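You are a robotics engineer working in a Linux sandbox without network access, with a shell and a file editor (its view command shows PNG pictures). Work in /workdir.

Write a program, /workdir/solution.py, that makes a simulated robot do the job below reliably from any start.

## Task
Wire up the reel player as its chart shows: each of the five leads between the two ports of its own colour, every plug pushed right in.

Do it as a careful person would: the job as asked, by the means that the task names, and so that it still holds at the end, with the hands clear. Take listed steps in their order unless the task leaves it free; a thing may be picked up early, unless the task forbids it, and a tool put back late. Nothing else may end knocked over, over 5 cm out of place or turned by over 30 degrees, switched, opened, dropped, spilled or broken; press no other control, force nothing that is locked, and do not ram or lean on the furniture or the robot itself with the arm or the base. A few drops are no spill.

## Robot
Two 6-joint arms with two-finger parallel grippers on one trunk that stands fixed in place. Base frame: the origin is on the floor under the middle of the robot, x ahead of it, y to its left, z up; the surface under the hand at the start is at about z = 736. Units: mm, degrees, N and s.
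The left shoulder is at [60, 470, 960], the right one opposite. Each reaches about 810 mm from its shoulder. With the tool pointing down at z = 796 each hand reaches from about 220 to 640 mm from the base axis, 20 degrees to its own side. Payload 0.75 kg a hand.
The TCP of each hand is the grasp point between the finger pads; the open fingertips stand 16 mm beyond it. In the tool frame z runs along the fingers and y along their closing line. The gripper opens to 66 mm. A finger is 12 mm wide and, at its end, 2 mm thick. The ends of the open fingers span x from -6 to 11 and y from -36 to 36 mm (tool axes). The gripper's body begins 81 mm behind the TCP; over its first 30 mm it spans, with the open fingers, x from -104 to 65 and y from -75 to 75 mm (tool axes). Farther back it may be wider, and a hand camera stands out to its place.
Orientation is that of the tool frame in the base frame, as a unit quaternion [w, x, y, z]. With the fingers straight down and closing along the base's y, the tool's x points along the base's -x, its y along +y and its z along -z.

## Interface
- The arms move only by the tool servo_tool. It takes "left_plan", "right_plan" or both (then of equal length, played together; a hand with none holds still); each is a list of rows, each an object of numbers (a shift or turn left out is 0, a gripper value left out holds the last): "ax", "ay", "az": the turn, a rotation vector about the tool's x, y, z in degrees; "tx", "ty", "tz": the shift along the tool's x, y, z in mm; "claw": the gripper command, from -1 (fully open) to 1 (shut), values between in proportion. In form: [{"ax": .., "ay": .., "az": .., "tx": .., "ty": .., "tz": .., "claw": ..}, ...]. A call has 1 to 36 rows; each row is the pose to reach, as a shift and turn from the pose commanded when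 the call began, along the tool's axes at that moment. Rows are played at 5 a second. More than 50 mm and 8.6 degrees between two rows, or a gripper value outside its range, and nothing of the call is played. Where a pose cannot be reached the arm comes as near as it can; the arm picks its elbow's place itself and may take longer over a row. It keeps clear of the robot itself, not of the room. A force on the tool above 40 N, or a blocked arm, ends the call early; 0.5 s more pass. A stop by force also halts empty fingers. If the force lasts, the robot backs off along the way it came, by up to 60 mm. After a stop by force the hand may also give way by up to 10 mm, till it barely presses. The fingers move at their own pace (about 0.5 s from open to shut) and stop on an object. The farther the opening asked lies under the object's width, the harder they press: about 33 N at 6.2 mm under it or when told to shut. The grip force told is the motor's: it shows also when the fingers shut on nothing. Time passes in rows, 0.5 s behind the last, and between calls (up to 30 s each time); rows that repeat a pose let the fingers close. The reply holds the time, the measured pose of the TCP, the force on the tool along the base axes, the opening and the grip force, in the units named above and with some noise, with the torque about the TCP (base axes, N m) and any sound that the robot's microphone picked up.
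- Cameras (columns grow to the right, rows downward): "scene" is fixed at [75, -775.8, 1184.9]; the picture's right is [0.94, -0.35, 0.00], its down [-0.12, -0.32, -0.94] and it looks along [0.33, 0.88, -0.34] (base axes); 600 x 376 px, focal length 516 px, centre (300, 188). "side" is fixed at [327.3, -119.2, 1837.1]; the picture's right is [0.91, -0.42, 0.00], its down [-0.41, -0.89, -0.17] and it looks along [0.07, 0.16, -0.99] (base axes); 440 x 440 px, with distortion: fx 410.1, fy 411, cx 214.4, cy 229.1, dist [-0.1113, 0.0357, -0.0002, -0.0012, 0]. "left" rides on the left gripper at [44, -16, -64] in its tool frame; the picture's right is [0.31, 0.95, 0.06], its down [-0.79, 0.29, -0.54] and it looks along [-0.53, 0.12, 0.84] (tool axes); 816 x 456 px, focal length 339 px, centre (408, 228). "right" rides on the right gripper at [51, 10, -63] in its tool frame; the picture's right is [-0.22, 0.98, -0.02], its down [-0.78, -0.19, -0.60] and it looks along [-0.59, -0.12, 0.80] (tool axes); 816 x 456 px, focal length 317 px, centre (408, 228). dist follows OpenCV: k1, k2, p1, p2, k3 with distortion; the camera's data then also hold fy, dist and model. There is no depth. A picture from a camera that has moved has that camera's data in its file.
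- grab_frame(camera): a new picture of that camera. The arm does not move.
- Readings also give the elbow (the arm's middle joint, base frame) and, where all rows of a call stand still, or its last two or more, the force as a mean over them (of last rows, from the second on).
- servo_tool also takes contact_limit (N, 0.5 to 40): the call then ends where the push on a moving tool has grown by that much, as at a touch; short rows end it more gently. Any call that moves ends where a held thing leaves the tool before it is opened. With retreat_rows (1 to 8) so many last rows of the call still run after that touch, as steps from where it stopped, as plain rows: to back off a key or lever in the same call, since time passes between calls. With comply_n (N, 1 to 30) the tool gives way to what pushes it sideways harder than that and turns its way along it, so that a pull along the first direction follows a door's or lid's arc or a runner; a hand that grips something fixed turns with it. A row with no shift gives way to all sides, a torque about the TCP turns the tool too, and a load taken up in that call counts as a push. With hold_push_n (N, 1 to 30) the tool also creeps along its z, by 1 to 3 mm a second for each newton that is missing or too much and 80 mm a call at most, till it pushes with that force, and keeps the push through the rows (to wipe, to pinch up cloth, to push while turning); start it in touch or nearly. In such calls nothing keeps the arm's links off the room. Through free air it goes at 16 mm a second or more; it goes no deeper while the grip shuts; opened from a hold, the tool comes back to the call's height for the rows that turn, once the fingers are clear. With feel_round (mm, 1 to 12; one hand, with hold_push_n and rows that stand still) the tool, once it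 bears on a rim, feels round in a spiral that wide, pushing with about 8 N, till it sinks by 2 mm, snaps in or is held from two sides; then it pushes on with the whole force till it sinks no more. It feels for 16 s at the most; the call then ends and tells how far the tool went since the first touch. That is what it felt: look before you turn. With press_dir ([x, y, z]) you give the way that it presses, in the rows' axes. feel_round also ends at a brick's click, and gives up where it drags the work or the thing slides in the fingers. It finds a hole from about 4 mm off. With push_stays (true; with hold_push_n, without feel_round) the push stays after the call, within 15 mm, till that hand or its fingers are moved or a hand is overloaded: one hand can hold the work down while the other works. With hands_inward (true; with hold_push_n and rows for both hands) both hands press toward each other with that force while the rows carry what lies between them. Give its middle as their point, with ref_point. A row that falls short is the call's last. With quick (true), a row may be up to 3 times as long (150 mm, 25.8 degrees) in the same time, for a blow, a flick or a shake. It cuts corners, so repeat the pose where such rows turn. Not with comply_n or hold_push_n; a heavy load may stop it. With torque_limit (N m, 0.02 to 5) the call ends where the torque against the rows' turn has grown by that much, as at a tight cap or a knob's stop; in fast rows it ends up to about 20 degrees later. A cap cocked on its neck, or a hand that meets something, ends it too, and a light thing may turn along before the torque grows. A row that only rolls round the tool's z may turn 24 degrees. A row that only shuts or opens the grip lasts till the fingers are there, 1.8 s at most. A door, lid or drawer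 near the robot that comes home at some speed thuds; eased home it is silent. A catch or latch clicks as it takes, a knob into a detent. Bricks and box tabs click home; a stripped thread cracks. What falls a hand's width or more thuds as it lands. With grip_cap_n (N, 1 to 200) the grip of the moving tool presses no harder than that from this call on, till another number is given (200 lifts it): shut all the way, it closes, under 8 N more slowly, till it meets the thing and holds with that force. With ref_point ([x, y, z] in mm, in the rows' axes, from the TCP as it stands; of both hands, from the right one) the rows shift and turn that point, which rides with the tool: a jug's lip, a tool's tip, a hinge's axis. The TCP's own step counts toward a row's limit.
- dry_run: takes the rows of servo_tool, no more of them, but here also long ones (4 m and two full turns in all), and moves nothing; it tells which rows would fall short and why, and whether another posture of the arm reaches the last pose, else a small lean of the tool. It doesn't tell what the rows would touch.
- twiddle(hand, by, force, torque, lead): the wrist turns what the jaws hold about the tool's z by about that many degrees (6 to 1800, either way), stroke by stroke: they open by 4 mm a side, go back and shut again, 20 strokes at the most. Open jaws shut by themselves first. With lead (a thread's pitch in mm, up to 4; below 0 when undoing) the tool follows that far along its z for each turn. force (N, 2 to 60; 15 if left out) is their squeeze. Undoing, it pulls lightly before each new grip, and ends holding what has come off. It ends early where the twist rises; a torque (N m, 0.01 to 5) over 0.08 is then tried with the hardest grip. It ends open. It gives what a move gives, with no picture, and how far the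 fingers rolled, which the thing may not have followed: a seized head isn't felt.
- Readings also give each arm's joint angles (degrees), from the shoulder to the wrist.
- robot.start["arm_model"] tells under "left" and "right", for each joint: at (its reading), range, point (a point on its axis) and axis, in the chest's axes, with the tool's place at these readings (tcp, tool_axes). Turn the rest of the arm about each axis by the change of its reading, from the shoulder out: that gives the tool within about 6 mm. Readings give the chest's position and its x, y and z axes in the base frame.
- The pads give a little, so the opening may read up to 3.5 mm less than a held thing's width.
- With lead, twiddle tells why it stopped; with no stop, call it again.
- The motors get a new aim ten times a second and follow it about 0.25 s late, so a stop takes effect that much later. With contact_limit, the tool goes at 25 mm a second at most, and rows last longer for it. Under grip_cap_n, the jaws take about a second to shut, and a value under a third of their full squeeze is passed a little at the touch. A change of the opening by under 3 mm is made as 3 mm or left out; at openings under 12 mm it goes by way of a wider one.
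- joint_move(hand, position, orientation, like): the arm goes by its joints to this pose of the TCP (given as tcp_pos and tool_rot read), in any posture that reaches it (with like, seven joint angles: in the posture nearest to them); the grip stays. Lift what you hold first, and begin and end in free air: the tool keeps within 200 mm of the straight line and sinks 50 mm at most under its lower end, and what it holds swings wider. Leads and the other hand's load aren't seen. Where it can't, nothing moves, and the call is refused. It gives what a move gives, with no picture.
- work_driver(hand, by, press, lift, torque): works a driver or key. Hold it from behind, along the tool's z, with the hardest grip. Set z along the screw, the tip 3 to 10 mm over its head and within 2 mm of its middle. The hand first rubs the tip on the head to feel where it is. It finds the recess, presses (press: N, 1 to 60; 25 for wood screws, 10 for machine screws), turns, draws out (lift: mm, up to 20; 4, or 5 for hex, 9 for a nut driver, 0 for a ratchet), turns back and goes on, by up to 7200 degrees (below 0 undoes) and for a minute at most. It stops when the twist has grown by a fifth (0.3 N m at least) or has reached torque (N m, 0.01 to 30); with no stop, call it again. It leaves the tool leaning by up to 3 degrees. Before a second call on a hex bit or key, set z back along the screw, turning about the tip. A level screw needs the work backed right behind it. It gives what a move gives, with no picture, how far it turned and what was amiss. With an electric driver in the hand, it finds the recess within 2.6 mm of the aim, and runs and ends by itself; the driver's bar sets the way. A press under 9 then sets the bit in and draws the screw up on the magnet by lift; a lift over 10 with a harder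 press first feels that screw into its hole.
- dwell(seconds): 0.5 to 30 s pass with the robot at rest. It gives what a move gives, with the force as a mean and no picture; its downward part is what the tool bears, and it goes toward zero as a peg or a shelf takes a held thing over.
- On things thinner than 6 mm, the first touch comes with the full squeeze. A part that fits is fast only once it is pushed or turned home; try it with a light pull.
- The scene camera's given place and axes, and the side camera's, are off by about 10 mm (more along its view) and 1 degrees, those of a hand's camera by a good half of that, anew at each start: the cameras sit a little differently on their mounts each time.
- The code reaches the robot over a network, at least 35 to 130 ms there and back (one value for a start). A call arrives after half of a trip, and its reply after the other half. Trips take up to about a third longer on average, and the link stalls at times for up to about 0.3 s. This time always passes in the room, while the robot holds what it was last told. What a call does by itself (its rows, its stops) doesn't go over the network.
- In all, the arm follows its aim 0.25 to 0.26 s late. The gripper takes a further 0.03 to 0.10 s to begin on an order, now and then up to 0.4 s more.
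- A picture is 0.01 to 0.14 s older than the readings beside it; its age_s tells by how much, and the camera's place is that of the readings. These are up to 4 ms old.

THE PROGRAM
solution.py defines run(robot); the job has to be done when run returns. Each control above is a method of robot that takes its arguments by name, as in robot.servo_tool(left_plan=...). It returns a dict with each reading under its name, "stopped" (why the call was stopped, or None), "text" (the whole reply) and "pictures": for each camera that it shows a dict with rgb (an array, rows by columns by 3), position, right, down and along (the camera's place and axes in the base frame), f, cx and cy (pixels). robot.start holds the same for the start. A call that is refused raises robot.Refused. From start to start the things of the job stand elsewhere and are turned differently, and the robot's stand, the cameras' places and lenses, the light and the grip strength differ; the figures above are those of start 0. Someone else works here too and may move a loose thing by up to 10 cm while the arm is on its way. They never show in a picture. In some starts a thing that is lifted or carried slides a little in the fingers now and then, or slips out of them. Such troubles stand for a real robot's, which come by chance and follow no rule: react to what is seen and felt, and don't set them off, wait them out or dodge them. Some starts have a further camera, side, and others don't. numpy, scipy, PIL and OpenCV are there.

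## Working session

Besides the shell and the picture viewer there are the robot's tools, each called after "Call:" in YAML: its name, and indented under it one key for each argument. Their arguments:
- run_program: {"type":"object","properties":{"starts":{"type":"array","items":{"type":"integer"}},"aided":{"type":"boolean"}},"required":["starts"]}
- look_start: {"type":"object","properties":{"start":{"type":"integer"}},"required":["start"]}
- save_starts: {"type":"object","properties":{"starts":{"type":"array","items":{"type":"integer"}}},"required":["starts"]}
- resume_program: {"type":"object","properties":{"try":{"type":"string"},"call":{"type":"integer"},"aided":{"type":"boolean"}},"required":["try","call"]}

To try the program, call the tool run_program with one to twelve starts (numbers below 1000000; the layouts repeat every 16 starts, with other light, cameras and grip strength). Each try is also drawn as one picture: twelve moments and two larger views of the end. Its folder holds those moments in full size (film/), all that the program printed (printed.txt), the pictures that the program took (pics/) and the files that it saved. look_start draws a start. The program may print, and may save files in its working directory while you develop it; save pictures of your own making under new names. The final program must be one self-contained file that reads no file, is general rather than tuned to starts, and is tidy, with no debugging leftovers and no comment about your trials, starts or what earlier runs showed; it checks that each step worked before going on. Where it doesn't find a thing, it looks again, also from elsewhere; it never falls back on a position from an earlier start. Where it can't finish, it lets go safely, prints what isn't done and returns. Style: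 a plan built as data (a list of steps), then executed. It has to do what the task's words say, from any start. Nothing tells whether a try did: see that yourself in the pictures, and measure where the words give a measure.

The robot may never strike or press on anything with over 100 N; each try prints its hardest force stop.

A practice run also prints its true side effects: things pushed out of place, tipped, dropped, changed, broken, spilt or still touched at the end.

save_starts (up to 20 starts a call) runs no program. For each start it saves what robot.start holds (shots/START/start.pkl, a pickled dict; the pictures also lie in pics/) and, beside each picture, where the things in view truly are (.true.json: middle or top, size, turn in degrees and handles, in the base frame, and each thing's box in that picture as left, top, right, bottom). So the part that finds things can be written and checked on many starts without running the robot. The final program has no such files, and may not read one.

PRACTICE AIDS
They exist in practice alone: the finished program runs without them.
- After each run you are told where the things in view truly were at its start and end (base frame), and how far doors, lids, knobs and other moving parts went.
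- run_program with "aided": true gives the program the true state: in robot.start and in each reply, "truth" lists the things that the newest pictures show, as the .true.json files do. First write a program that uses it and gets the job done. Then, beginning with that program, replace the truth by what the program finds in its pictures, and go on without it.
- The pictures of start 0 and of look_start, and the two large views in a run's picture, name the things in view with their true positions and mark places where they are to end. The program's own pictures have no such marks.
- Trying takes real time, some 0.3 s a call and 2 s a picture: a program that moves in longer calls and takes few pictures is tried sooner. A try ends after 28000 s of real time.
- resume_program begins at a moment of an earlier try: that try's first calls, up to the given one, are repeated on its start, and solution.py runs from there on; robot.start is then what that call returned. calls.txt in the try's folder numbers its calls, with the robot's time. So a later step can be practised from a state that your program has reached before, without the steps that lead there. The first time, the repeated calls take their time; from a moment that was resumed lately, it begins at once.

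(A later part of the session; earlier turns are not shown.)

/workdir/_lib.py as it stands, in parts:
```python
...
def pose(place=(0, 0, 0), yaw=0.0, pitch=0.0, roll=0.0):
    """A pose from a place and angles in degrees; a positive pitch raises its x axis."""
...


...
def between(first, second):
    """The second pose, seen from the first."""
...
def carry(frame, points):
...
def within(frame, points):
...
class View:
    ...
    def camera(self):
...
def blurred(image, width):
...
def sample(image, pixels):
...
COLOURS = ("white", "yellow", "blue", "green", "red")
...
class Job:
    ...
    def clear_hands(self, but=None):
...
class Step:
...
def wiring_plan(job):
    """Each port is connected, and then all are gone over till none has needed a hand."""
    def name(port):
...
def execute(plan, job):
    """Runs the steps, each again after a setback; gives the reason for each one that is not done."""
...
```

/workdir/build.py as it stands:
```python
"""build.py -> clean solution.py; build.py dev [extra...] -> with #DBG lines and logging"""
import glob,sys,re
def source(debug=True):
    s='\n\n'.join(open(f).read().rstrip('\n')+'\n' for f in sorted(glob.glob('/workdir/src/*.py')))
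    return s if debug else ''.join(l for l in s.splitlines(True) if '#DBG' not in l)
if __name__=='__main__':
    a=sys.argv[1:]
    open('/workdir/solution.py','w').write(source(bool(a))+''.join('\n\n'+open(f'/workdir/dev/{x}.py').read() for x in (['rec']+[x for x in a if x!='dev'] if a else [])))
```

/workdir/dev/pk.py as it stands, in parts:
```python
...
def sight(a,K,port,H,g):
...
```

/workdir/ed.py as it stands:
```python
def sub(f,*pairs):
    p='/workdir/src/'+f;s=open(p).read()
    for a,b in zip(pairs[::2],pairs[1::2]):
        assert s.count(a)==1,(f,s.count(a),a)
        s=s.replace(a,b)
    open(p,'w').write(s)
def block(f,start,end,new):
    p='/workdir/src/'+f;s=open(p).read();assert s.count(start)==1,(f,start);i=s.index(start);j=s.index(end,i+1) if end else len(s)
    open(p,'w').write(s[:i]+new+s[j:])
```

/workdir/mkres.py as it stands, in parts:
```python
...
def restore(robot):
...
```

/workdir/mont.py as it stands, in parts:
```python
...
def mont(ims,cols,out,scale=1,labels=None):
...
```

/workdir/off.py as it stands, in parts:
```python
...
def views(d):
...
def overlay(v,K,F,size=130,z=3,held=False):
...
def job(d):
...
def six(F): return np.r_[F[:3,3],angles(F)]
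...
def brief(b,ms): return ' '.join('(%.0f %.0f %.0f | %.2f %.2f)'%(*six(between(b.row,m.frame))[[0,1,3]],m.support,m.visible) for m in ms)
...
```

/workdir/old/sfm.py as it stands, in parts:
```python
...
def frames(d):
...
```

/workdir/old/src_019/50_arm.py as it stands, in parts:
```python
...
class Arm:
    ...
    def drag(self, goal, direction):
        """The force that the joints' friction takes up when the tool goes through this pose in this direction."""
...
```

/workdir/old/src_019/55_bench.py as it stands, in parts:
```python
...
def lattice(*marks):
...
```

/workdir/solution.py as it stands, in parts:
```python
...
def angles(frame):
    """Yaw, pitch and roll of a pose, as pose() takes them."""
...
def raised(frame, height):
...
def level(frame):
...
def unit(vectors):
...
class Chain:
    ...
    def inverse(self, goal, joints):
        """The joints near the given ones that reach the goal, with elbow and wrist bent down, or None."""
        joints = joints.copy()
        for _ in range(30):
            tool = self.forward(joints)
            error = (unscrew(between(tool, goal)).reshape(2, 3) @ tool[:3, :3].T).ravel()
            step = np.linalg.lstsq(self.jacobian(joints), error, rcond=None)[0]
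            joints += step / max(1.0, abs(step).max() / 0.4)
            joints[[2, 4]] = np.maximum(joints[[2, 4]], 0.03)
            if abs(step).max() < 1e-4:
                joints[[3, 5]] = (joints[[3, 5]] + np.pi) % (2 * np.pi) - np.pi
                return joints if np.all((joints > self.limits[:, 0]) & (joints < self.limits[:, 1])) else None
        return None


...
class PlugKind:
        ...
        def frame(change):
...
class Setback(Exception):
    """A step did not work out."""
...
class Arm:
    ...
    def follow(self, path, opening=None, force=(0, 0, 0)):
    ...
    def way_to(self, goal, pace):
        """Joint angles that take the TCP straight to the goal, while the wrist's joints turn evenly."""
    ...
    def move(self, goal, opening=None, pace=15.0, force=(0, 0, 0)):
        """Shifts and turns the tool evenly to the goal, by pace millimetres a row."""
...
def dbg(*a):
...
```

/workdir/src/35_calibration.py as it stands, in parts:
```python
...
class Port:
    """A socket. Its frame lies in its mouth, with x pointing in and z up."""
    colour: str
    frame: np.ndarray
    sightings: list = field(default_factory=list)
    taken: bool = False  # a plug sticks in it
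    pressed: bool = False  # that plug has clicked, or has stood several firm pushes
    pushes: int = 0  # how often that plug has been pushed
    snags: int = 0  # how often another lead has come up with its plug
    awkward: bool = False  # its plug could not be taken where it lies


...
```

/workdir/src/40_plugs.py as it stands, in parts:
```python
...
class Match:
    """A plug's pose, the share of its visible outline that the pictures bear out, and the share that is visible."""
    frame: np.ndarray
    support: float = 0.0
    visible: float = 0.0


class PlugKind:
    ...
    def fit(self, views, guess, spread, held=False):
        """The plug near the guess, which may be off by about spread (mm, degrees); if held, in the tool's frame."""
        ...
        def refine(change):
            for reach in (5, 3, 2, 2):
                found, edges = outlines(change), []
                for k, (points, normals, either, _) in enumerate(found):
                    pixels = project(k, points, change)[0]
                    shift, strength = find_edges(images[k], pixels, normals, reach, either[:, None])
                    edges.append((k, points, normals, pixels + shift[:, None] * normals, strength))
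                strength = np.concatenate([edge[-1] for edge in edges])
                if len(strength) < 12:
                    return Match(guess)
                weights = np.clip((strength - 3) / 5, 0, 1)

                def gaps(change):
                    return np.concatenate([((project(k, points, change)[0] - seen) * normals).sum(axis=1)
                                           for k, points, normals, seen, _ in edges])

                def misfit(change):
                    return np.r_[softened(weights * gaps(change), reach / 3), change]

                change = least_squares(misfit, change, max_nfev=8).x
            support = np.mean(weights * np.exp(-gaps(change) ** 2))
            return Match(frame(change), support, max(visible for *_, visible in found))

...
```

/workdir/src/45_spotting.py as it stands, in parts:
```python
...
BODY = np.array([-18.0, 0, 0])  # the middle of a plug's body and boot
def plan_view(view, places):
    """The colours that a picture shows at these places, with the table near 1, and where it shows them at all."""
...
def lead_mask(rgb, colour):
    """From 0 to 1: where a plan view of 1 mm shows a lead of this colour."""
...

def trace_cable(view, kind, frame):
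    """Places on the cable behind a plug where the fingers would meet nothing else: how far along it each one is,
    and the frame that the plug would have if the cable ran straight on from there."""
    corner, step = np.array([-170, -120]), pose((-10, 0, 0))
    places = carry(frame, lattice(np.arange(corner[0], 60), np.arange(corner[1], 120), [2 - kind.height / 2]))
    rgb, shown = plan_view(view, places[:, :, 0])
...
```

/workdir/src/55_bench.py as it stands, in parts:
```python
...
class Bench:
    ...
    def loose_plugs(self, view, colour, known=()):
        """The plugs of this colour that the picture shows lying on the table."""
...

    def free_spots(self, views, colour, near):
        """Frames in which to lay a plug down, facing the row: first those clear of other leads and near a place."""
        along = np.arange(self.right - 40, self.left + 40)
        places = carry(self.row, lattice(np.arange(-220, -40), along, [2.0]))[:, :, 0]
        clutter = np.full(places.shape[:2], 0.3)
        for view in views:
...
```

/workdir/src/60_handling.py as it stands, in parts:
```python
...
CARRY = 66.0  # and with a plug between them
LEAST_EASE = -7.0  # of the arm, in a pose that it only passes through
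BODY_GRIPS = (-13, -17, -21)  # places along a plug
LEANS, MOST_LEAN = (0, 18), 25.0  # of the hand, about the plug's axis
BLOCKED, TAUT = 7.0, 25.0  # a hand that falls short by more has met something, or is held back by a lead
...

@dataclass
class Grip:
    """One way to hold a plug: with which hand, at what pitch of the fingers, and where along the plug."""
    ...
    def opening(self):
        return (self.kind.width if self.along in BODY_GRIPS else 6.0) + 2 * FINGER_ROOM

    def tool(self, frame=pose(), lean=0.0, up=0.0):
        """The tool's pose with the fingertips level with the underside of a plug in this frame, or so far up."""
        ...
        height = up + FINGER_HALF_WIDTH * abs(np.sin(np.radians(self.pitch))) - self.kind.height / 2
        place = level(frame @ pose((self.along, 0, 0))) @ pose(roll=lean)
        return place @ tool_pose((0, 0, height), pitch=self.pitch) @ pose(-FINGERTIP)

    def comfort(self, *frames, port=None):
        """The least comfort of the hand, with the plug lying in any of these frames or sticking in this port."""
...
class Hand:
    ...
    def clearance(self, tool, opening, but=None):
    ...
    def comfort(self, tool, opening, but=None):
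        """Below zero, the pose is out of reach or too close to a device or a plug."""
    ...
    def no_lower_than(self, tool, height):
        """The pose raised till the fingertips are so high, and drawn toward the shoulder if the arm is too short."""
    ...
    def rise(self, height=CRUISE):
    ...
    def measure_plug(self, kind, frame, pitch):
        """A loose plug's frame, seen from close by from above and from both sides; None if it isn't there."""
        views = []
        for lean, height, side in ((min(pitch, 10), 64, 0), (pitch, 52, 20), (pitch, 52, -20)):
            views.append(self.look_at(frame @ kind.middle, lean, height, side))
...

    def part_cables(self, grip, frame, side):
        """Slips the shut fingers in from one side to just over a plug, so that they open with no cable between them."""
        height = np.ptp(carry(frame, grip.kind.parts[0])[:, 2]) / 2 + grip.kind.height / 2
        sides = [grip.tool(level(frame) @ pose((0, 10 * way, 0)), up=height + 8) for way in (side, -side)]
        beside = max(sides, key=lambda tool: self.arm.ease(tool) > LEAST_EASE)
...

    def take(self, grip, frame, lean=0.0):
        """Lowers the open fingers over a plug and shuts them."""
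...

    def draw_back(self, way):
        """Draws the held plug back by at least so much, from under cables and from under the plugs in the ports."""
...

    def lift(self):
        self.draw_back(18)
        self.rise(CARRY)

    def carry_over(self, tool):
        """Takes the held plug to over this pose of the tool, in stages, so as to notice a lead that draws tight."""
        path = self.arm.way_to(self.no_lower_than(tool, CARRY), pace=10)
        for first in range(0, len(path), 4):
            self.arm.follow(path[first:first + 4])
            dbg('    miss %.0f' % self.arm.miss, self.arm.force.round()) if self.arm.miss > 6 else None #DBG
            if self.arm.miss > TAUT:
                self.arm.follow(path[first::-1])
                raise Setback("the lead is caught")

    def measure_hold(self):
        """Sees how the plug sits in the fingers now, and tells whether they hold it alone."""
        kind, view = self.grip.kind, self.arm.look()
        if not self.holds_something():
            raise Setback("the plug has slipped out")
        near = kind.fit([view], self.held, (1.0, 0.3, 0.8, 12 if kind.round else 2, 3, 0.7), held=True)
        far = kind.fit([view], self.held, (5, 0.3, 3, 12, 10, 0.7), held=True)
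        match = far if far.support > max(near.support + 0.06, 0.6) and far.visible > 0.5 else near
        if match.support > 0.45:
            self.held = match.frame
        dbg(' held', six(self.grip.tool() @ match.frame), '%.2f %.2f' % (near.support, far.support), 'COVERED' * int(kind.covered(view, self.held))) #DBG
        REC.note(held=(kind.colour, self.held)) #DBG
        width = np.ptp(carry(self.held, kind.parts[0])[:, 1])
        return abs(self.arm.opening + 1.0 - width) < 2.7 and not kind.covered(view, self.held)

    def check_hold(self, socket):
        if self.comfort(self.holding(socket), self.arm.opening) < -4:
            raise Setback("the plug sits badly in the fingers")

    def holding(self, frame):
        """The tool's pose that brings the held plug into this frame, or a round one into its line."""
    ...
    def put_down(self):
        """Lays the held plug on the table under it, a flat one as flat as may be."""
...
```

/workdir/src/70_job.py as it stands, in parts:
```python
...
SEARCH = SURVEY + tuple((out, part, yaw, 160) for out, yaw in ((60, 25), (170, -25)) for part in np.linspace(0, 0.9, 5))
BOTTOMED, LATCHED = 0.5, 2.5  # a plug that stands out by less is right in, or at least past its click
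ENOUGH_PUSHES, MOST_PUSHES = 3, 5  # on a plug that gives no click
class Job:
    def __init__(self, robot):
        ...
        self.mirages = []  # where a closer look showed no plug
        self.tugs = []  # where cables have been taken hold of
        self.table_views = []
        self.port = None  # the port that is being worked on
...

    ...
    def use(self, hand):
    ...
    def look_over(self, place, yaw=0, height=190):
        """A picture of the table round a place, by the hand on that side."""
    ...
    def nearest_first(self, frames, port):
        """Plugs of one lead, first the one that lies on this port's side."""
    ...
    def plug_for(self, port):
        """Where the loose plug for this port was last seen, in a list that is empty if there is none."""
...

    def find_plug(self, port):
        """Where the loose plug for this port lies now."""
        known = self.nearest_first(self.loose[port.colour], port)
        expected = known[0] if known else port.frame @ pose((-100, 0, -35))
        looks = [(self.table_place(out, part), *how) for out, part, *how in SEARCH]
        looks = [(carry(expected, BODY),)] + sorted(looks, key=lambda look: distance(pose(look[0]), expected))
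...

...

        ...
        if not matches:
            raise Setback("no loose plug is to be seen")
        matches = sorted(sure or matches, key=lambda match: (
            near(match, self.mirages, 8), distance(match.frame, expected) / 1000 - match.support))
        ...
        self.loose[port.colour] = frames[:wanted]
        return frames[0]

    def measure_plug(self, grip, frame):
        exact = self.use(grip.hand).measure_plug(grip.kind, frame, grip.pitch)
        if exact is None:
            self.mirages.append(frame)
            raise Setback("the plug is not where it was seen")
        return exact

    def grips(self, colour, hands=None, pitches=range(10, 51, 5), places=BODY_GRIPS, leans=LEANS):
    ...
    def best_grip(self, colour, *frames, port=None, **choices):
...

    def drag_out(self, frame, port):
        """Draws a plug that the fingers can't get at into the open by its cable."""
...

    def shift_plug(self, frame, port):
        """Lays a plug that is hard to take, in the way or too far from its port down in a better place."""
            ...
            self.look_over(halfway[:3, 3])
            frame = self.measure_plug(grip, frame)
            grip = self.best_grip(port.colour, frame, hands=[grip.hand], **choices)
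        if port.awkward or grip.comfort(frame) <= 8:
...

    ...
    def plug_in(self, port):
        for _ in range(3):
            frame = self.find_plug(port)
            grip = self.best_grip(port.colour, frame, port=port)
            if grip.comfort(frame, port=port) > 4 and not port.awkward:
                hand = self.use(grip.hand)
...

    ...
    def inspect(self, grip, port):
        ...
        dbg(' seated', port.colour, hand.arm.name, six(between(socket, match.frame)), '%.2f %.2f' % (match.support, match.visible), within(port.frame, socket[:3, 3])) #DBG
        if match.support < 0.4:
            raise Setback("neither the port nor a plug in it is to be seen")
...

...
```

View /workdir/v/m.png

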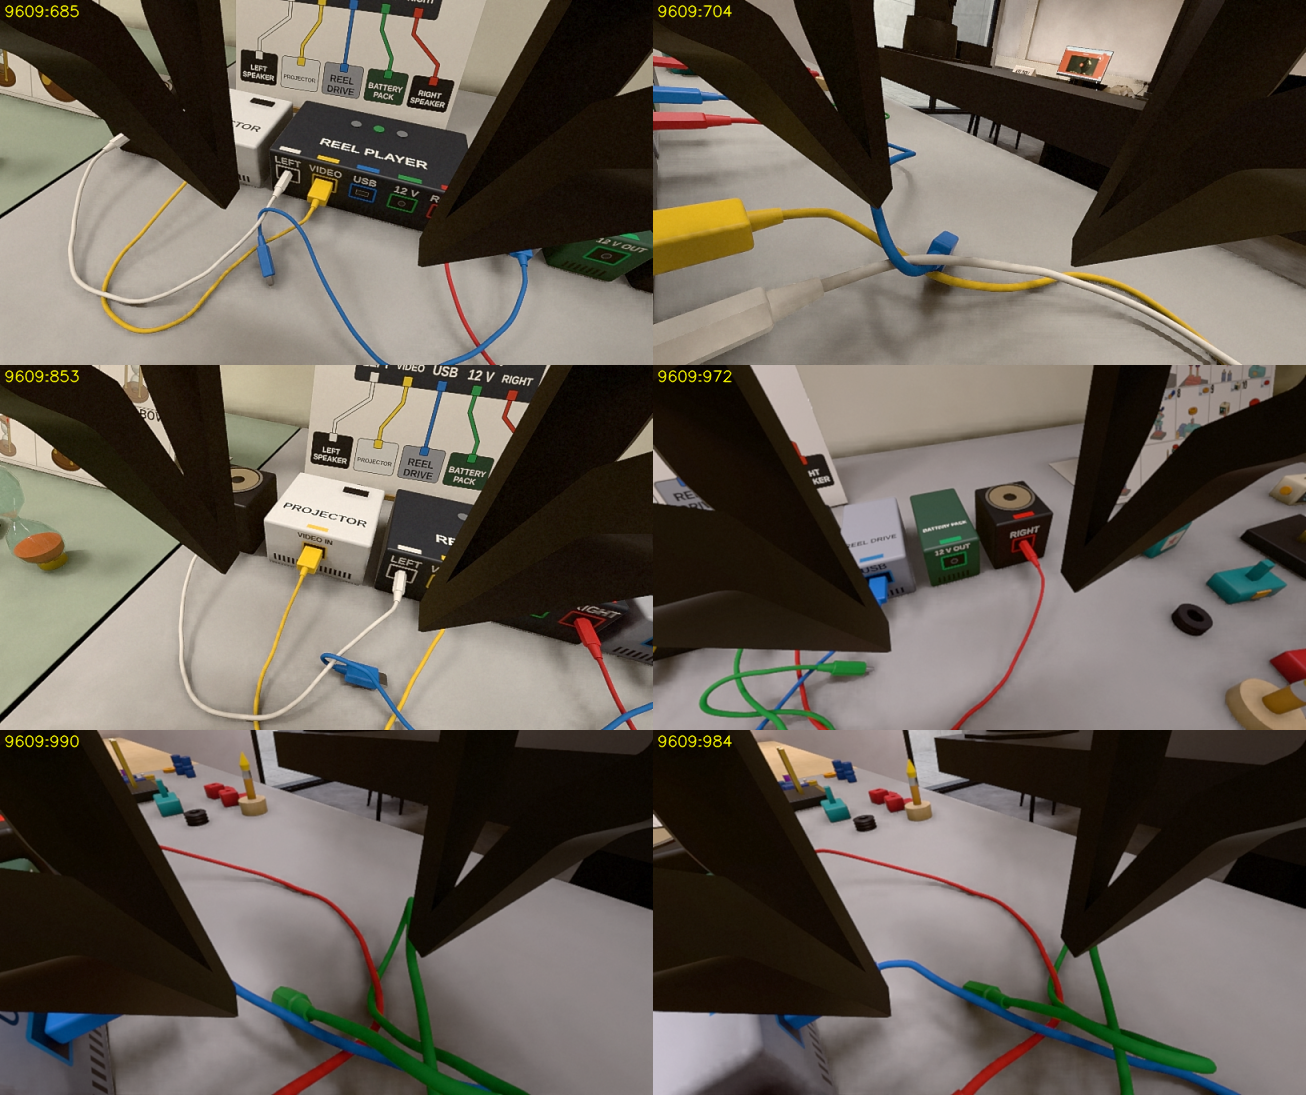

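```bash
cd /workdir && ./lg 024_start9609 1335 1352 | grep plug; ./lg 024_start11210 476 500 | grep -E "seated|PRESS";  ./lg 024_start11210 1060 1075 | grep seated; python3 show2.py 3 -1 024_start9609:1189,1204,1346,1352,1282,888 024_start11210:484,487,1068
```

```text
[1346 1922s]  plug [1.7 -0.5 0.7 -0.2 1.6 2.8] 0.59 1.00
[1349 1927s]  plug [-0.6 0.3 1.2 0.6 -0.1 3.1] 0.54 1.00
[1352 1930s]  plug [-1.3 -0.0 1.6 -0.4 -0.5 -11.1] 0.47 1.00
[1352 1930s] SETBACK the plug is not where it was seen
[1352 1930s] STEP 4 plug the blue lead
[477 628s]  PRESS white left 20 push 19.0 [-1.1 0.1 0.2] True
[487 638s]  seated white left [-0.2 0.2 0.2 0.5 0.3 1.3] 0.40 1.00 [-0.6 0.3 0.3]
[493 644s]  seated white left [-0.2 0.1 0.1 0.2 -0.2 1.2] 0.40 1.00 [-0.8 0.3 0.4]
[499 650s]  seated white left [-0.3 0.2 0.2 0.6 0.3 1.8] 0.40 1.00 [-0.6 0.2 0.1]
[1068 1314s]  seated white left [0.0 0.1 0.4 0.2 1.0 2.2] 0.39 1.00 [-0.4 0.1 0.2]
[1074 1320s]  seated white left [0.2 0.0 0.3 -0.2 0.5 1.4] 0.40 1.00 [-0.4 0.1 0.2]
```

View /workdir/v/m.png

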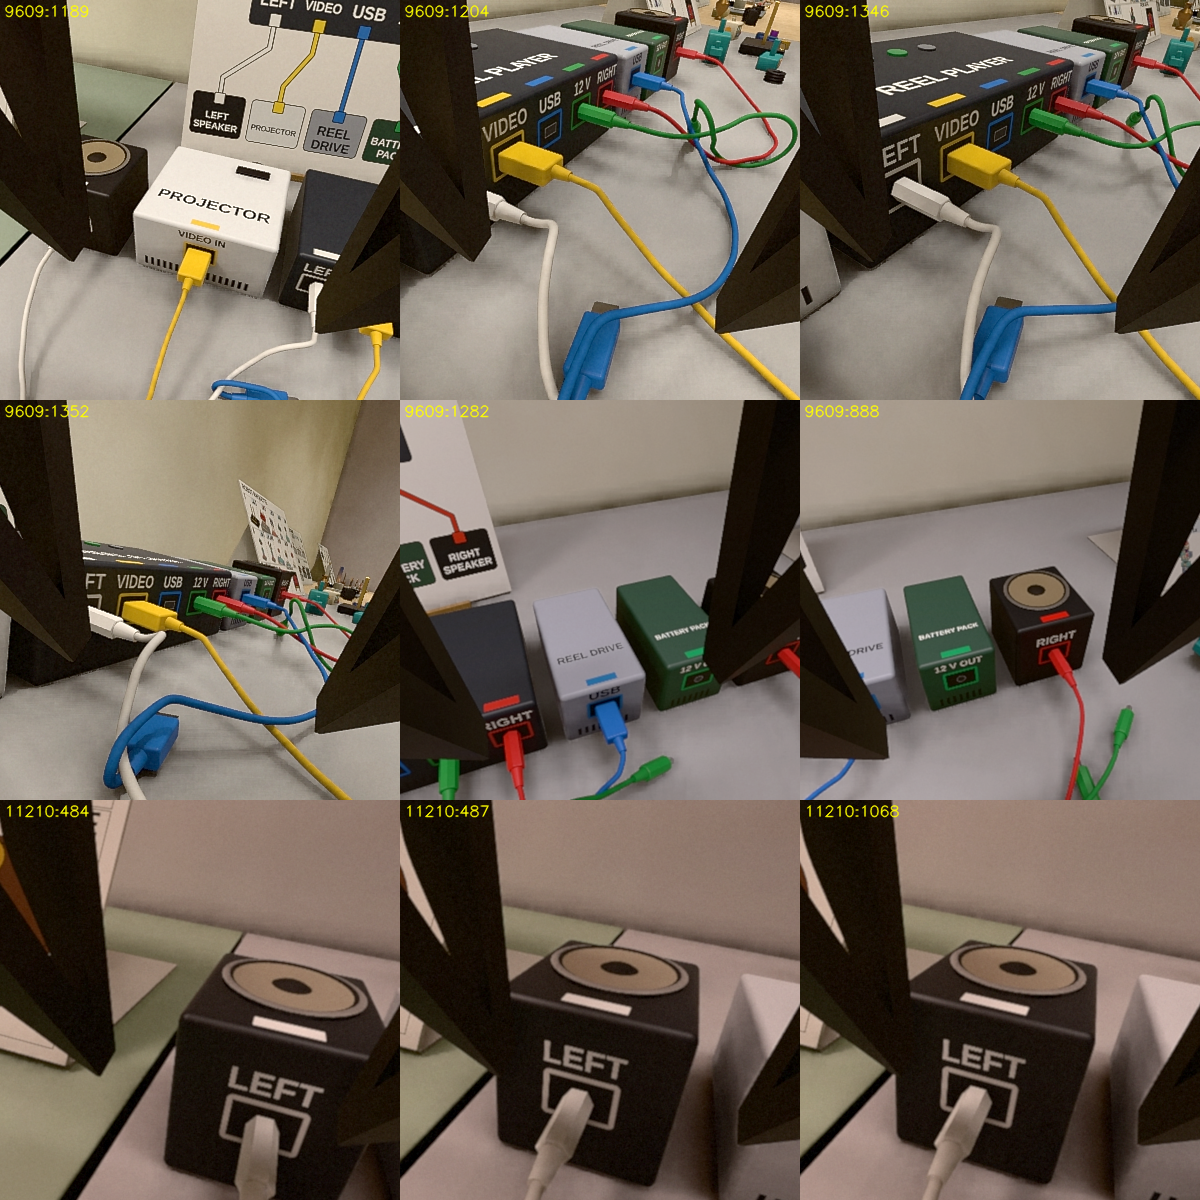

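```bash
cd /workdir && cp -r src old/src_024
cat > e.py <<'E'
from ed import *
sub('40_plugs.py','''    visible: float = 0.0
''','''    visible: float = 0.0
    views: tuple = ()
''','''max(visible for *_, visible in found))''','''max(visible for *_, visible in found), tuple(views))''')
block('45_spotting.py','def trace_cable(',None,'''def raised_plug(views, kind, frame):
    """The plug that seems to lie in this frame in the first picture, where it truly is on that line of sight."""
    line = views[0].camera[:3, 3] - (frame @ kind.middle)[:3, 3]
    matches = [Match(pose(line * height / line[2]) @ frame) for height in range(0, 50, 5)]
    for kept, spread in ((10, (4, 3, 3, 25, 20, 15)), (4, (3, 2, 2, 25, 12, 10)), (2, (2, 1, 1, 12, 5, 5))):
        matches = [kind.fit(views, match.frame, spread) for match in matches[:kept]]
        matches.sort(key=lambda match: -match.support)
    return matches[0]


def cheapest_ways(costs, start):
    """For each cell of a plan view: what the way to it from the start costs at the least."""
    ways = np.full(costs.shape, 1e6, np.float32)
    ways[start] = 0
    for _ in range(200):
        for shape, length in ((cv2.MORPH_CROSS, 1.0), (cv2.MORPH_RECT, 1.4)):
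            ways = np.minimum(ways, cv2.erode(ways, cv2.getStructuringElement(shape, (3, 3))) + length * costs)
    return ways


def cable_holds(views, colour, places, plug):
    """Where the cable of a plug lies on the table. For each such place: its frame, with x leading away from the plug,
    the way along the cable to it, and the share of the fingers' room beside it that leads take up."""
    plans, shown = map(np.array, zip(*(plan_view(view, places) for view in views)))
    own = np.array([blurred(lead_mask(rgb, colour), 1.5) for rgb in plans])
    leads = np.array([np.any([lead_mask(rgb, other) > 0.6 for other in COLOURS], axis=0) for rgb in plans])
    lying = np.where(shown, own, 1).min(axis=0) * (shown.sum(axis=0) > 1)
    crowded = (leads & shown).sum(axis=0) / np.maximum(shown.sum(axis=0), 1)
    costs = np.select([np.any(shown & (own > 0.4), axis=0), (crowded > 0) | ~shown.any(axis=0)], [1, 2], 5)
    start = np.unravel_index(np.linalg.norm(places - plug, axis=2).argmin(), lying.shape)
    ways = cheapest_ways(np.float32(costs), start)
    x, y, _ = places[1, 0] - places[0, 0]
    corner = pose(places[0, 0], np.degrees(np.arctan2(y, x)))

    def probe(image, frame, along, across):
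        return sample(image, carry(frame, lattice(along, across, [0]))[..., 1::-1]).mean()

    unused = lying * (ways > 22) * (ways < 300)
    while unused.max() > 0.4:
        cell = np.unravel_index(unused.argmax(), unused.shape)
        unused[np.linalg.norm(places - places[cell], axis=2) < 9] = 0
        hold = max((pose((*cell, 0), yaw) for yaw in range(0, 180, 6)),
                   key=lambda frame: probe(lying, frame, range(-9, 10), [0]))
        hold = max(hold, hold @ pose(yaw=180), key=lambda frame: probe(ways, frame, [4], [0]))
        if probe(lying, hold, range(-6, 7), [0]) > 0.35:
            yield corner @ hold, ways[cell], probe(crowded, hold, range(-6, 7), np.r_[-12:-5, 6:13])
''')
sub('55_bench.py','''        along = np.arange(self.right - 40, self.left + 40)
        places = carry(self.row, lattice(np.arange(-220, -40), along, [2.0]))[:, :, 0]
''','''        places = self.before_row(220, 40, 40)
''','''    def free_spots(''','''    def before_row(self, far, near, beyond):
        """Places 1 mm apart at the height of a cable on the table, out to so far beyond the outermost ports."""
        along = np.arange(self.right - beyond, self.left + beyond)
        return carry(self.row, lattice(np.arange(-far, -near), along, [2.0]))[:, :, 0]

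    def free_spots(''')
E
python3 e.py; cat > d30.py <<'E'
from off import *
d='runs/024_start9609';J,V=job(d);B=J.bench
for n in sorted(V):
    if 960<=n<=1052: print(n,V[n].arm.name[0],within(B.row,V[n].camera[:3,3]).round(),end='; ')
print()
ims=[]
for c,ns in(('green',[972,997,1006]),('green',[972,963,969]),('green',[1006,994,997]),('green',[1006,994])):
    K=B.kinds[c];ms=B.loose_plugs(V[ns[0]],c);print(brief(B,ms));t=time.time()
    print([round(K.fit([V[n]],ms[0].frame,(1.5,1.5,1,8,2,3)).support,2) for n in ns])
    m=raised_plug([V[n] for n in ns],K,ms[0].frame);print(six(between(B.row,m.frame)),m.support,time.time()-t)
    ims+=[overlay(V[n],K,m.frame,80,3) for n in ns]
mont(ims,6,'v/m.png',1)
E
OPENBLAS_NUM_THREADS=1 python3 d30.py
```

```text
960 r [-166. -344.  273.]; 963 r [-144. -345.  235.]; 966 r [-238. -274.  238.]; 969 r [-290. -280.  268.]; 972 r [-211. -197.  266.]; 976 r [ -71. -200.  142.]; 979 r [ -71. -231.  142.]; 984 r [-32. -38. 142.]; 987 r [-23. -71. 138.]; 990 r [-54. -36. 131.]; 994 r [-165.  -81.  273.]; 997 r [-143. -193.  237.]; 1000 r [-211.  -28.  268.]; 1003 r [-146.  -45.  235.]; 1006 r [-212. -196.  267.]; 1009 r [-239. -123.  235.]; 1012 r [-292. -112.  267.]; 1015 r [-239.   27.  235.]; 1019 l [-300.   26.  264.]; 1023 r [-145. -345.  237.]; 1026 r [-291. -282.  268.]; 1029 r [-239. -274.  237.]; 1033 l [-222.  111.  263.]; 1036 l [-138.   79.  232.]; 1039 l [-261.  155.  234.]; 1042 l [-301.  196.  264.]; 1045 l [-141.  229.  233.]; 1048 l [-261.  307.  235.]; 1051 l [-220.  280.  264.]; 
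(-80 -115 -111 | 0.84 1.00)
[np.float64(0.85), np.float64(0.82), np.float64(0.85)]
[ -79.25 -114.45    3.65  -89.1   -47.05   23.07] 0.8572079082586767 1.8596935272216797
(-80 -115 -111 | 0.84 1.00)
[np.float64(0.85), np.float64(0.63), 0.0]
[ -79.65 -114.46    5.13  -90.63  -45.29   18.07] 0.8090111389713823 1.6109797954559326
(-81 -115 -111 | 0.84 1.00)
[np.float64(0.85), np.float64(0.59), np.float64(0.81)]
[ -79.59 -114.92    4.25  -89.97  -45.47   21.43] 0.8257025912478263 1.8382580280303955
(-81 -115 -111 | 0.84 1.00)
[np.float64(0.85), np.float64(0.59)]
[ -80.34 -115.42    6.53  -87.56  -47.49   29.39] 0.8765513649651229 1.337433099746704
```

View /workdir/v/m.png

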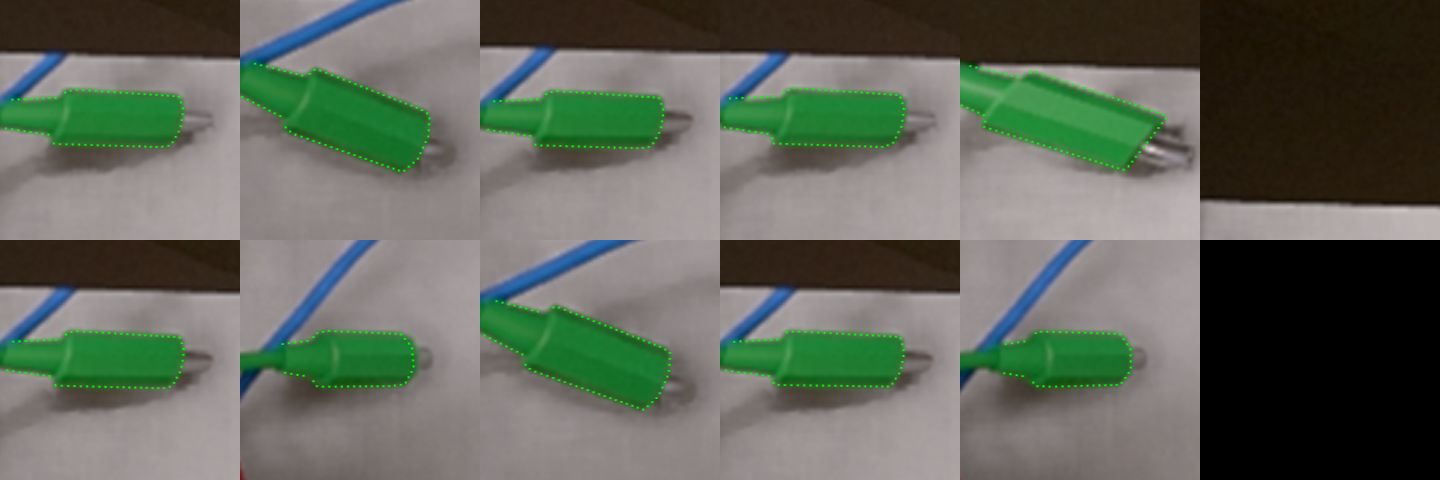

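```bash
cd /workdir && cat > e.py <<'E'
from ed import *
sub('45_spotting.py','''    lying = np.where(shown, own, 1).min(axis=0) * (shown.sum(axis=0) > 1)
    crowded = (leads & shown).sum(axis=0) / np.maximum(shown.sum(axis=0), 1)
''','''    lying, crowded = ((masks * shown).sum(axis=0) / np.maximum(shown.sum(axis=0), 2) for masks in (own, leads))
''','while unused.max() > 0.4:','while unused.max() > 0.5:','range(-6, 7), [0]) > 0.35','range(-6, 7), [0]) > 0.45')
sub('35_calibration.py','''    awkward: bool''','''    misses: int = 0  # how often a close look has not shown its plug
    drags: int = 0  # how often its plug has been drawn by the cable
    awkward: bool''')
sub('55_bench.py','''    def before_row(''','''    def haul(self, plug, hold, way):
        """The shift of a hold on a cable that draws its plug, so far back along it, into the open."""
        line = (hold[:3, 3] - plug) * [1, 1, 0]
        slack = np.clip(way - np.linalg.norm(line), 0, 60)
        return unit(hold[:3, 0] + unit(line) - self.row[:3, 0]) * (65 + slack)

    def is_open(self, place):
        x, y, _ = within(self.row, place)
        return -300 < x < -80 and self.right - 70 < y < self.left + 30

    def before_row(''')
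sub('60_handling.py','''@dataclass
class Grip:''','''def upright(frame):
    """A plug's frame without its roll, and without a pitch that is only slight."""
    yaw, pitch, _ = angles(frame)
    return pose(frame[:3, 3], yaw, pitch * (abs(pitch) > 13))


@dataclass
class Grip:''','''place = level(frame @ pose((self.along, 0, 0)))''','''place = upright(frame @ pose((self.along, 0, 0)))''',
'''        height = np.ptp(carry(frame, grip.kind.parts[0])[:, 2]) / 2 + grip.kind.height / 2
''','''        height = np.ptp(carry(between(upright(frame), frame), grip.kind.parts[0])[:, 2]) / 2 + grip.kind.height / 2
''','grip.tool(level(frame) @ pose((0, 10 * way','grip.tool(upright(frame) @ pose((0, 10 * way',
'''BODY_GRIPS = (-13, -17, -21)  # places along a plug
''','''BODY_GRIPS, CABLE_GRIP = (-13, -17, -21), 0  # places along a plug, and along a frame that lies in its cable
''','''(self.kind.width if self.along in BODY_GRIPS else 6.0)''','''(6.0 if self.along == CABLE_GRIP else self.kind.width)''',
'''        views = []
        for lean, height, side in''','''        views, pitch = [], np.clip(pitch + angles(upright(frame))[1], -20, 50)
        for lean, height, side in''')
block('60_handling.py','    def draw_back(','    def measure_hold(','''    def lift(self):
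        """Lifts the held plug, after drawing it back from under cables and from under the plugs in the ports."""
        drawn = level(self.arm.tool @ self.held) @ pose((-18, 0, 0))
        ends = carry(between(self.bench.row, drawn), [(self.grip.kind.tip, 0, 0), (-40, 0, 0)])
        back = np.clip(ends[:, 0].max() + 50, 0, 130)
        self.arm.trim = np.zeros(6)
        self.arm.move(raised(self.arm.tool, 8), pace=4)
        self.arm.move(pose(self.bench.row[:3, :3] @ [-back, 0, 6] - 18 * drawn[:3, 0]) @ self.arm.tool, pace=7)
        self.rise(CARRY)

    def tow(self, tool):
        """Takes the held lead there in stages, so as to notice if it draws tight."""
        path = self.arm.way_to(tool, pace=10)
        for first in range(0, len(path), 4):
            self.arm.follow(path[first:first + 4])
            dbg('    miss %.0f' % self.arm.miss, self.arm.force.round()) if self.arm.miss > 6 else None #DBG
            if self.arm.miss > TAUT:
                self.arm.follow(path[first::-1])
                raise Setback("the lead is caught")

    def carry_over(self, tool):
        self.tow(self.no_lower_than(tool, CARRY))

    def drag(self, grip, start, end):
        """Takes hold of a cable, draws it over the table and lays it down."""
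        self.part_cables(grip, start, 0)
        self.take(grip, start)
        with contextlib.suppress(Setback):
            self.arm.trim = np.zeros(6)
            self.arm.move(raised(self.arm.tool, 10), pace=4)
            self.tow(grip.tool(end, up=14))
        self.put_down()

''')
sub('70_job.py','''        self.tugs = []  # where cables have been taken hold of
''','',
'''    def find_plug(self, port):
        """Where the loose plug for this port lies now."""
        known = self.nearest_first(self.loose[port.colour], port)
        expected = known[0] if known else port.frame @ pose((-100, 0, -35))
''','''    def spot_plug(self, port, expected):
        """Looks over the table, first where it is expected, till the loose plug for this port shows; else None."""
        known = self.nearest_first(self.loose[port.colour], port)
''','''            raise Setback("no loose plug is to be seen")
''','''            return None
''','''        return frames[0]

''','''        return next(match for match in matches if match.frame is frames[0])

    def find_plug(self, port):
        """Where the loose plug for this port is now. A second picture tells whether it rests on other leads."""
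        expected, *_ = *self.plug_for(port), port.frame @ pose((-100, 0, -35))
        match = self.spot_plug(port, expected)
        if match is None:
            self.drag_out(expected, port)
            raise Setback("no loose plug is to be seen")
        kind, row, place = self.bench.kinds[port.colour], self.bench.row, carry(match.frame, BODY)
        side = np.sign((place - match.views[0].camera[:3, 3]) @ row[:3, 1])
        views = [match.views[0], self.look_over(place + row[:3, :3] @ [20, 65 * side, 0])]
        flat, lifted = kind.fit(views, match.frame, (2, 1.5, 1.5, 12, 3, 4)), raised_plug(views, kind, match.frame)
        dbg(' second', '%.2f %.2f %.2f' % (match.support, flat.support, lifted.support), six(between(row, lifted.frame))) #DBG
        return lifted.frame if lifted.support > max(flat.support + 0.1, 0.55) else match.frame

''','''    def measure_plug(self, grip, frame):''','''    def measure_plug(self, grip, frame, port):''',
'''            self.mirages.append(frame)
''','''            self.mirages.append(frame)
            port.misses += 1
            port.awkward = port.misses % 2 == 0
''','''            frame = self.measure_plug(grip, frame)
            grip = self.best_grip(port.colour, frame, hands''','''            frame = self.measure_plug(grip, frame, port)
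            grip = self.best_grip(port.colour, frame, hands''',
'''                frame = self.measure_plug(grip, frame)
''','''                frame = self.measure_plug(grip, frame, port)
''','''            frame = self.find_plug(port)
''','''            frame = self.find_plug(port)
            port.awkward |= frame[:3, 0] @ port.frame[:3, 0] < -0.4 and port.drags < 2  # it points away from the row
''','if match.support < 0.4:','if match.support < 0.3:',
'''BOTTOMED, LATCHED''','''LEAD_LOOKS = ((110, -45), (190, 0), (120, 60), (200, 110))  # how far before the row, and along it from a plug
BOTTOMED, LATCHED''')
block('70_job.py','    def drag_out(','    def shift_plug(','''    def ways_to_drag(self, plug, port):
        """The merit, grip, start and end of each pull on the cable of a plug. Further pulls take hold farther back."""
        bench, wanted = self.bench, 30 + 70 * (port.drags % 3)
        for hold, way, crowded in cable_holds(self.table_views[-6:], port.colour, bench.before_row(320, 5, 150), plug):
            haul = bench.haul(plug, hold, way)
            merit = -100 * crowded - abs(way - wanted) / 10 - 10 * unit(haul) @ bench.row[:3, 0]
            grips = self.grips(port.colour, pitches=(-10, 5, 20), places=[CABLE_GRIP], leans=[0])
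            for grip, turn in itertools.product(grips, (0, 180)) if bench.is_open(hold[:3, 3] + haul) else ():
                start = raised(hold, grip.kind.height / 2 - 4) @ pose(yaw=turn)
                if (comfort := grip.comfort(start, pose(haul) @ start)) > 2:
                    room = grip.hand.clearance(grip.tool(start), grip.opening)
                    yield merit + 2 * min(comfort, 10) + min(room, 20), grip, start, pose(haul) @ start

    def drag_out(self, frame, port):
        """Draws a plug that the fingers can't get at into the open by its cable."""
        row, plug = self.bench.row, carry(frame, BODY)
        along, mate = within(row, [plug, self.bench.mate(port).frame[:3, 3]])[:, 1]
        for out, shift in LEAD_LOOKS:
            self.look_over(carry(row, (-out, along + shift * np.sign(mate - along), 0)))
        options = list(self.ways_to_drag(plug, port))
        port.drags += 1
        if not options:
            raise Setback("neither the plug nor its cable can be reached")
        _, grip, start, end = max(options, key=lambda option: option[0])
        dbg(' RELAY drag', grip.hand.arm.name, grip.pitch, within(row, plug)[:2], six(between(row, start))[[0, 1, 3]], six(between(row, end))[:2]) #DBG
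        self.use(grip.hand).drag(grip, start, end)
        self.loose[port.colour][:1] = [pose(50 * unit(end[:3, 3] - plug)) @ frame]

''')
E
python3 e.py; python3 build.py && python3 names.py solution.py; cat > d31.py <<'E'
from off import *
def show(d,c,pi,ns,F,drags=0):
    J,V=job(d);B=J.bench
    for p in B.ports: p.taken=True
    p=B.ports[pi];p.taken=False;p.drags=drags
    J.table_views=[V[n] for n in ns];plug=carry(B.row@F,BODY);P=B.before_row(320,5,150);t=time.time()
    H=list(cable_holds(J.table_views,c,P,plug));O=list(J.ways_to_drag(plug,p));print(len(H),len(O),time.time()-t)
    pl=[plan_view(v,P) for v in J.table_views];im=sum(r*s[...,None] for r,s in pl)/np.maximum(sum(s for r,s in pl),1)[...,None]
    im=np.ascontiguousarray(cv2.resize(np.clip(im[...,::-1]*170,0,255).astype('u1'),None,fx=2,fy=2))
    px=lambda x:tuple((2*(within(B.row,x)-within(B.row,P[0,0]))[1::-1]).astype(int).tolist())
    for h,w,cr in H: cv2.arrowedLine(im,px(h[:3,3]),px(carry(h,(8,0,0))),(0,0,0) if cr<.08 else (255,0,255),1,tipLength=.4)
    cv2.circle(im,px(plug),8,(0,255,255),2)
    if O:
        m,g,s,e=max(O,key=lambda o:o[0]);print(m,g.hand.arm.name,g.pitch,six(between(B.row,s)));cv2.arrowedLine(im,px(s[:3,3]),px(e[:3,3]),(0,128,255),2)
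    y=px(plug)[0];y=min(max(y-380,0),im.shape[1]-640)
    return np.ascontiguousarray(im[::-1,y:y+640][:,::-1])
if __name__=='__main__':
    d='runs/024_start9609'
    ims=[show(d,'blue',4,[709,712,715,718,721,725],pose((-111,97,8),-143)),show(d,'green',8,[994,997,1000,1003,1009,1012],pose((-80,-115,4),-89,-46))]
    mont(ims,2,'v/m.png',1)
E
OPENBLAS_NUM_THREADS=1 python3 d31.py
```

```text
undefined set()
unused {'run'}
attrs set only set()
long []
8 37 4.363627910614014
32.303791399082684 right -10 [-123.      4.2     2.94 -132.     -0.      0.  ]
7 16 3.8931796550750732
21.064445792831528 right -10 [-148.    -98.8     3.89 -156.     -0.      0.  ]
```

View /workdir/v/m.png

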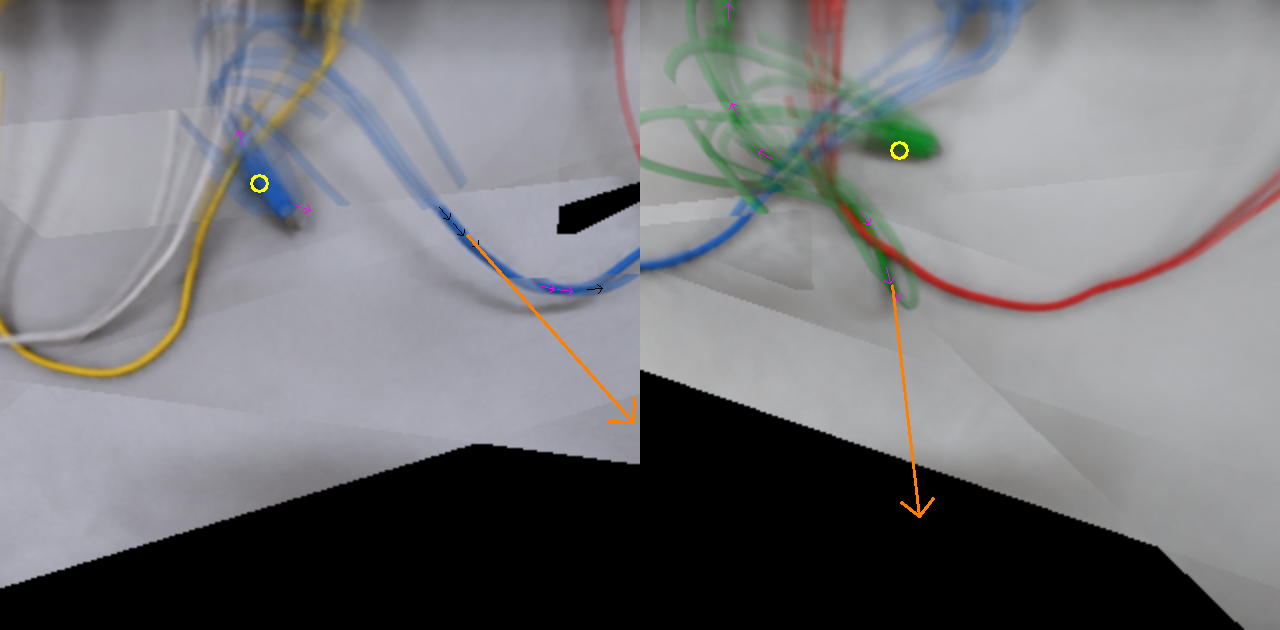

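```bash
cd /workdir && cat mkres.py; ls dev; cat dev/rec.py
```

```text
"""mkres.py RUN CALL -> dev/state.py : calibration and aims at that moment"""
import sys,base64
from off import *
L=load(glob.glob('runs/'+sys.argv[1]+'*')[0]);N=int(sys.argv[2]);st=L[0][2];A={h:Arm(Stub(st),h) for h in('left','right')};n=0;notes={}
for name,kw,o in L:
    n+=name not in('note','start')
    if n>N: break
    if name=='note': notes.update(kw)
    if name=='joint_move':
        w,x,y,z=kw['orientation'];A[kw['hand']].aim=pose_from_axes(kw['position'],Rotation.from_quat([x,y,z,w]).as_matrix().T)
    for h,a in A.items():
        if h+'_plan' in kw:
            r=kw[h+'_plan'][-1];a.aim=a.aim@screw(np.array([r.get(k,0) for k in("tx","ty","tz","ax","ay","az")])*DEGREES)
notes.update(aims=[a.aim for a in A.values()],start={k:v for k,v in st.items() if k!='truth'})
open('dev/state.py','w').write('import base64\nSTATE=pickle.loads(base64.b64decode(%r))\n'%base64.b64encode(pickle.dumps(notes)).decode()+'''
def restore(robot):
    now=robot.start;robot=Rec(robot);robot.start=STATE['start'];job=Job(robot);REC.note(**STATE)
    for a,(c,m,t),aim in zip(job.arms,STATE['cal'],STATE['aims']):
        a.correction,a.mount,a.tint,a.model=c,m,t,a.chain.corrected(c);a.read(now if 'left_tcp_pos' in now else robot.dwell(seconds=.5));a.goal=a.joints;a.aim=aim
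    job.bench=Bench([Port(*p) for p in STATE['ports']]);job.hands=[Hand(a,job.bench) for a in job.arms]
    for p,t in zip(job.bench.ports,STATE.get('taken',())): p.taken=p.clicked=t
    job.loose=STATE.get('loose',job.loose)
    return robot,job
''')
e1.py
e2.py
e3.py
e4.py
e5.py
e6.py
e7.py
e8.py
e9.py
pk.py
rec.py
rock.py
setup.py
state.py
import pickle, time
np.set_printoptions(precision=2,suppress=True,linewidth=200)
class Rec:
    def __init__(s,robot):
        global REC
        REC=s;s._r=robot;s.start=robot.start;s.Refused=robot.Refused;s.f=open('log.pkl','wb');s.t=open('dbg.txt','w');s.n=0;s.time=0;s.put('start',{},robot.start)
    def put(s,name,kw,o):
        s.time=o.get('time_s',s.time)
        o=dict(o);o['pictures']={c:{k:v for k,v in p.items() if k!='rgb'} for c,p in o.get('pictures',{}).items()}
        pickle.dump((name,kw,o),s.f);s.f.flush()
    def note(s,**kw): pickle.dump(('note',kw,{}),s.f);s.f.flush()
    def __getattr__(s,name):
        def call(**kw):
            o=getattr(s._r,name)(**kw);s.n+=1;s.put(name,kw,o);return o
        return call
def dbg(*a):
    print(f'[{REC.n} {REC.time:.0f}s]',*a,file=REC.t,flush=True)
def six(F): return np.r_[F[:3,3],angles(F)]
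np.set_printoptions(formatter={'float':lambda x:'%.1f'%x},legacy='1.25')
def brief(b,ms): return ' '.join('(%.0f %.0f %.0f | %.2f %.2f)'%(*six(between(b.row,m.frame))[[0,1,3]],m.support,m.visible) for m in ms)
```

```bash
cd /workdir && cat > dev/go.py <<'E'
def run(robot):
    robot,job=restore(robot)
    for p in job.bench.ports: p.pressed=p.taken
    todo=[p for p in job.bench.ports if not p.taken]
    undone=execute([s for s in wiring_plan(job) if s.arguments[0] in todo],job)
    job.clear_hands();print(undone)
E
OPENBLAS_NUM_THREADS=1 python3 mkres.py 024_start9609 681 && python3 build.py dev state go
```

```text
(no output)
```

Call:
resume_program:
  try: "024_start9609"
  call: 681

```text
start 9609: the program ran to its end; ended at 2487 s after 966 calls; force stops 2, the hardest at 40 N; side effects: none; picture: runs/025_start9609/film.png
truly, at the start (base frame, mm): red sound lead middle [319.0, -190.0, 744.0]; red sound plug middle [396.0, -89.0, 745.0], turned -54.0 degrees; red sound plug middle [440.0, -149.0, 745.0], turned -58.0 degrees; blue usb lead middle [276.0, -35.0, 744.0]; blue usb plug middle [381.0, 32.0, 745.0], turned -74.0 degrees; blue usb plug middle [400.0, -38.0, 745.0], turned -74.0 degrees; white sound lead middle [332.0, 21.0, 743.0]; white sound plug middle [443.0, 83.0, 745.0], turned -77.0 degrees; white sound plug middle [459.0, 13.0, 745.0], turned -77.0 degrees; green power lead middle [312.0, -219.0, 744.0]; green power plug middle [438.0, -229.0, 747.0], turned -108.0 degrees; green power plug middle [411.0, -292.0, 746.0], turned -110.0 degrees; yellow video lead middle [300.0, 215.0, 743.0]; yellow video plug middle [385.0, 306.0, 746.0], turned -60.0 degrees; yellow video plug middle [422.0, 244.0,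 746.0], turned -60.0 degrees; tiny paintbrush middle [306.0, -450.0, 784.0], turned 93.0 degrees
truly, at the end (base frame, mm): red sound lead middle [406.0, -191.0, 760.0]; red sound plug middle [502.0, -63.0, 781.0], turned -87.0 degrees; red sound plug middle [515.0, -320.0, 781.0], turned -87.0 degrees; blue usb lead middle [410.0, 7.0, 762.0]; blue usb plug middle [394.0, 92.0, 749.0], turned -144.0 degrees; blue usb plug middle [502.0, -139.0, 781.0], turned -92.0 degrees; white sound lead middle [386.0, 239.0, 766.0]; white sound plug middle [482.0, 349.0, 781.0], turned -87.0 degrees; white sound plug middle [492.0, 122.0, 781.0], turned -87.0 degrees; green power lead middle [420.0, -140.0, 767.0]; green power plug middle [507.0, -228.0, 781.0], turned -88.0 degrees; green power plug middle [497.0, -17.0, 781.0], turned -85.0 degrees; yellow video lead middle [375.0, 158.0, 759.0]; yellow video plug middle [485.0, 227.0, 781.0], turned -87.0 degrees; yellow video plug middle [492.0, 76.0, 781.0], turned -88.0 degrees; tiny paintbrush middle [306.0, -450.0, 784.0], turned 93.0 degrees
{'plug the blue lead into port 5 from the left': 'another lead came up with the plug'}
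```

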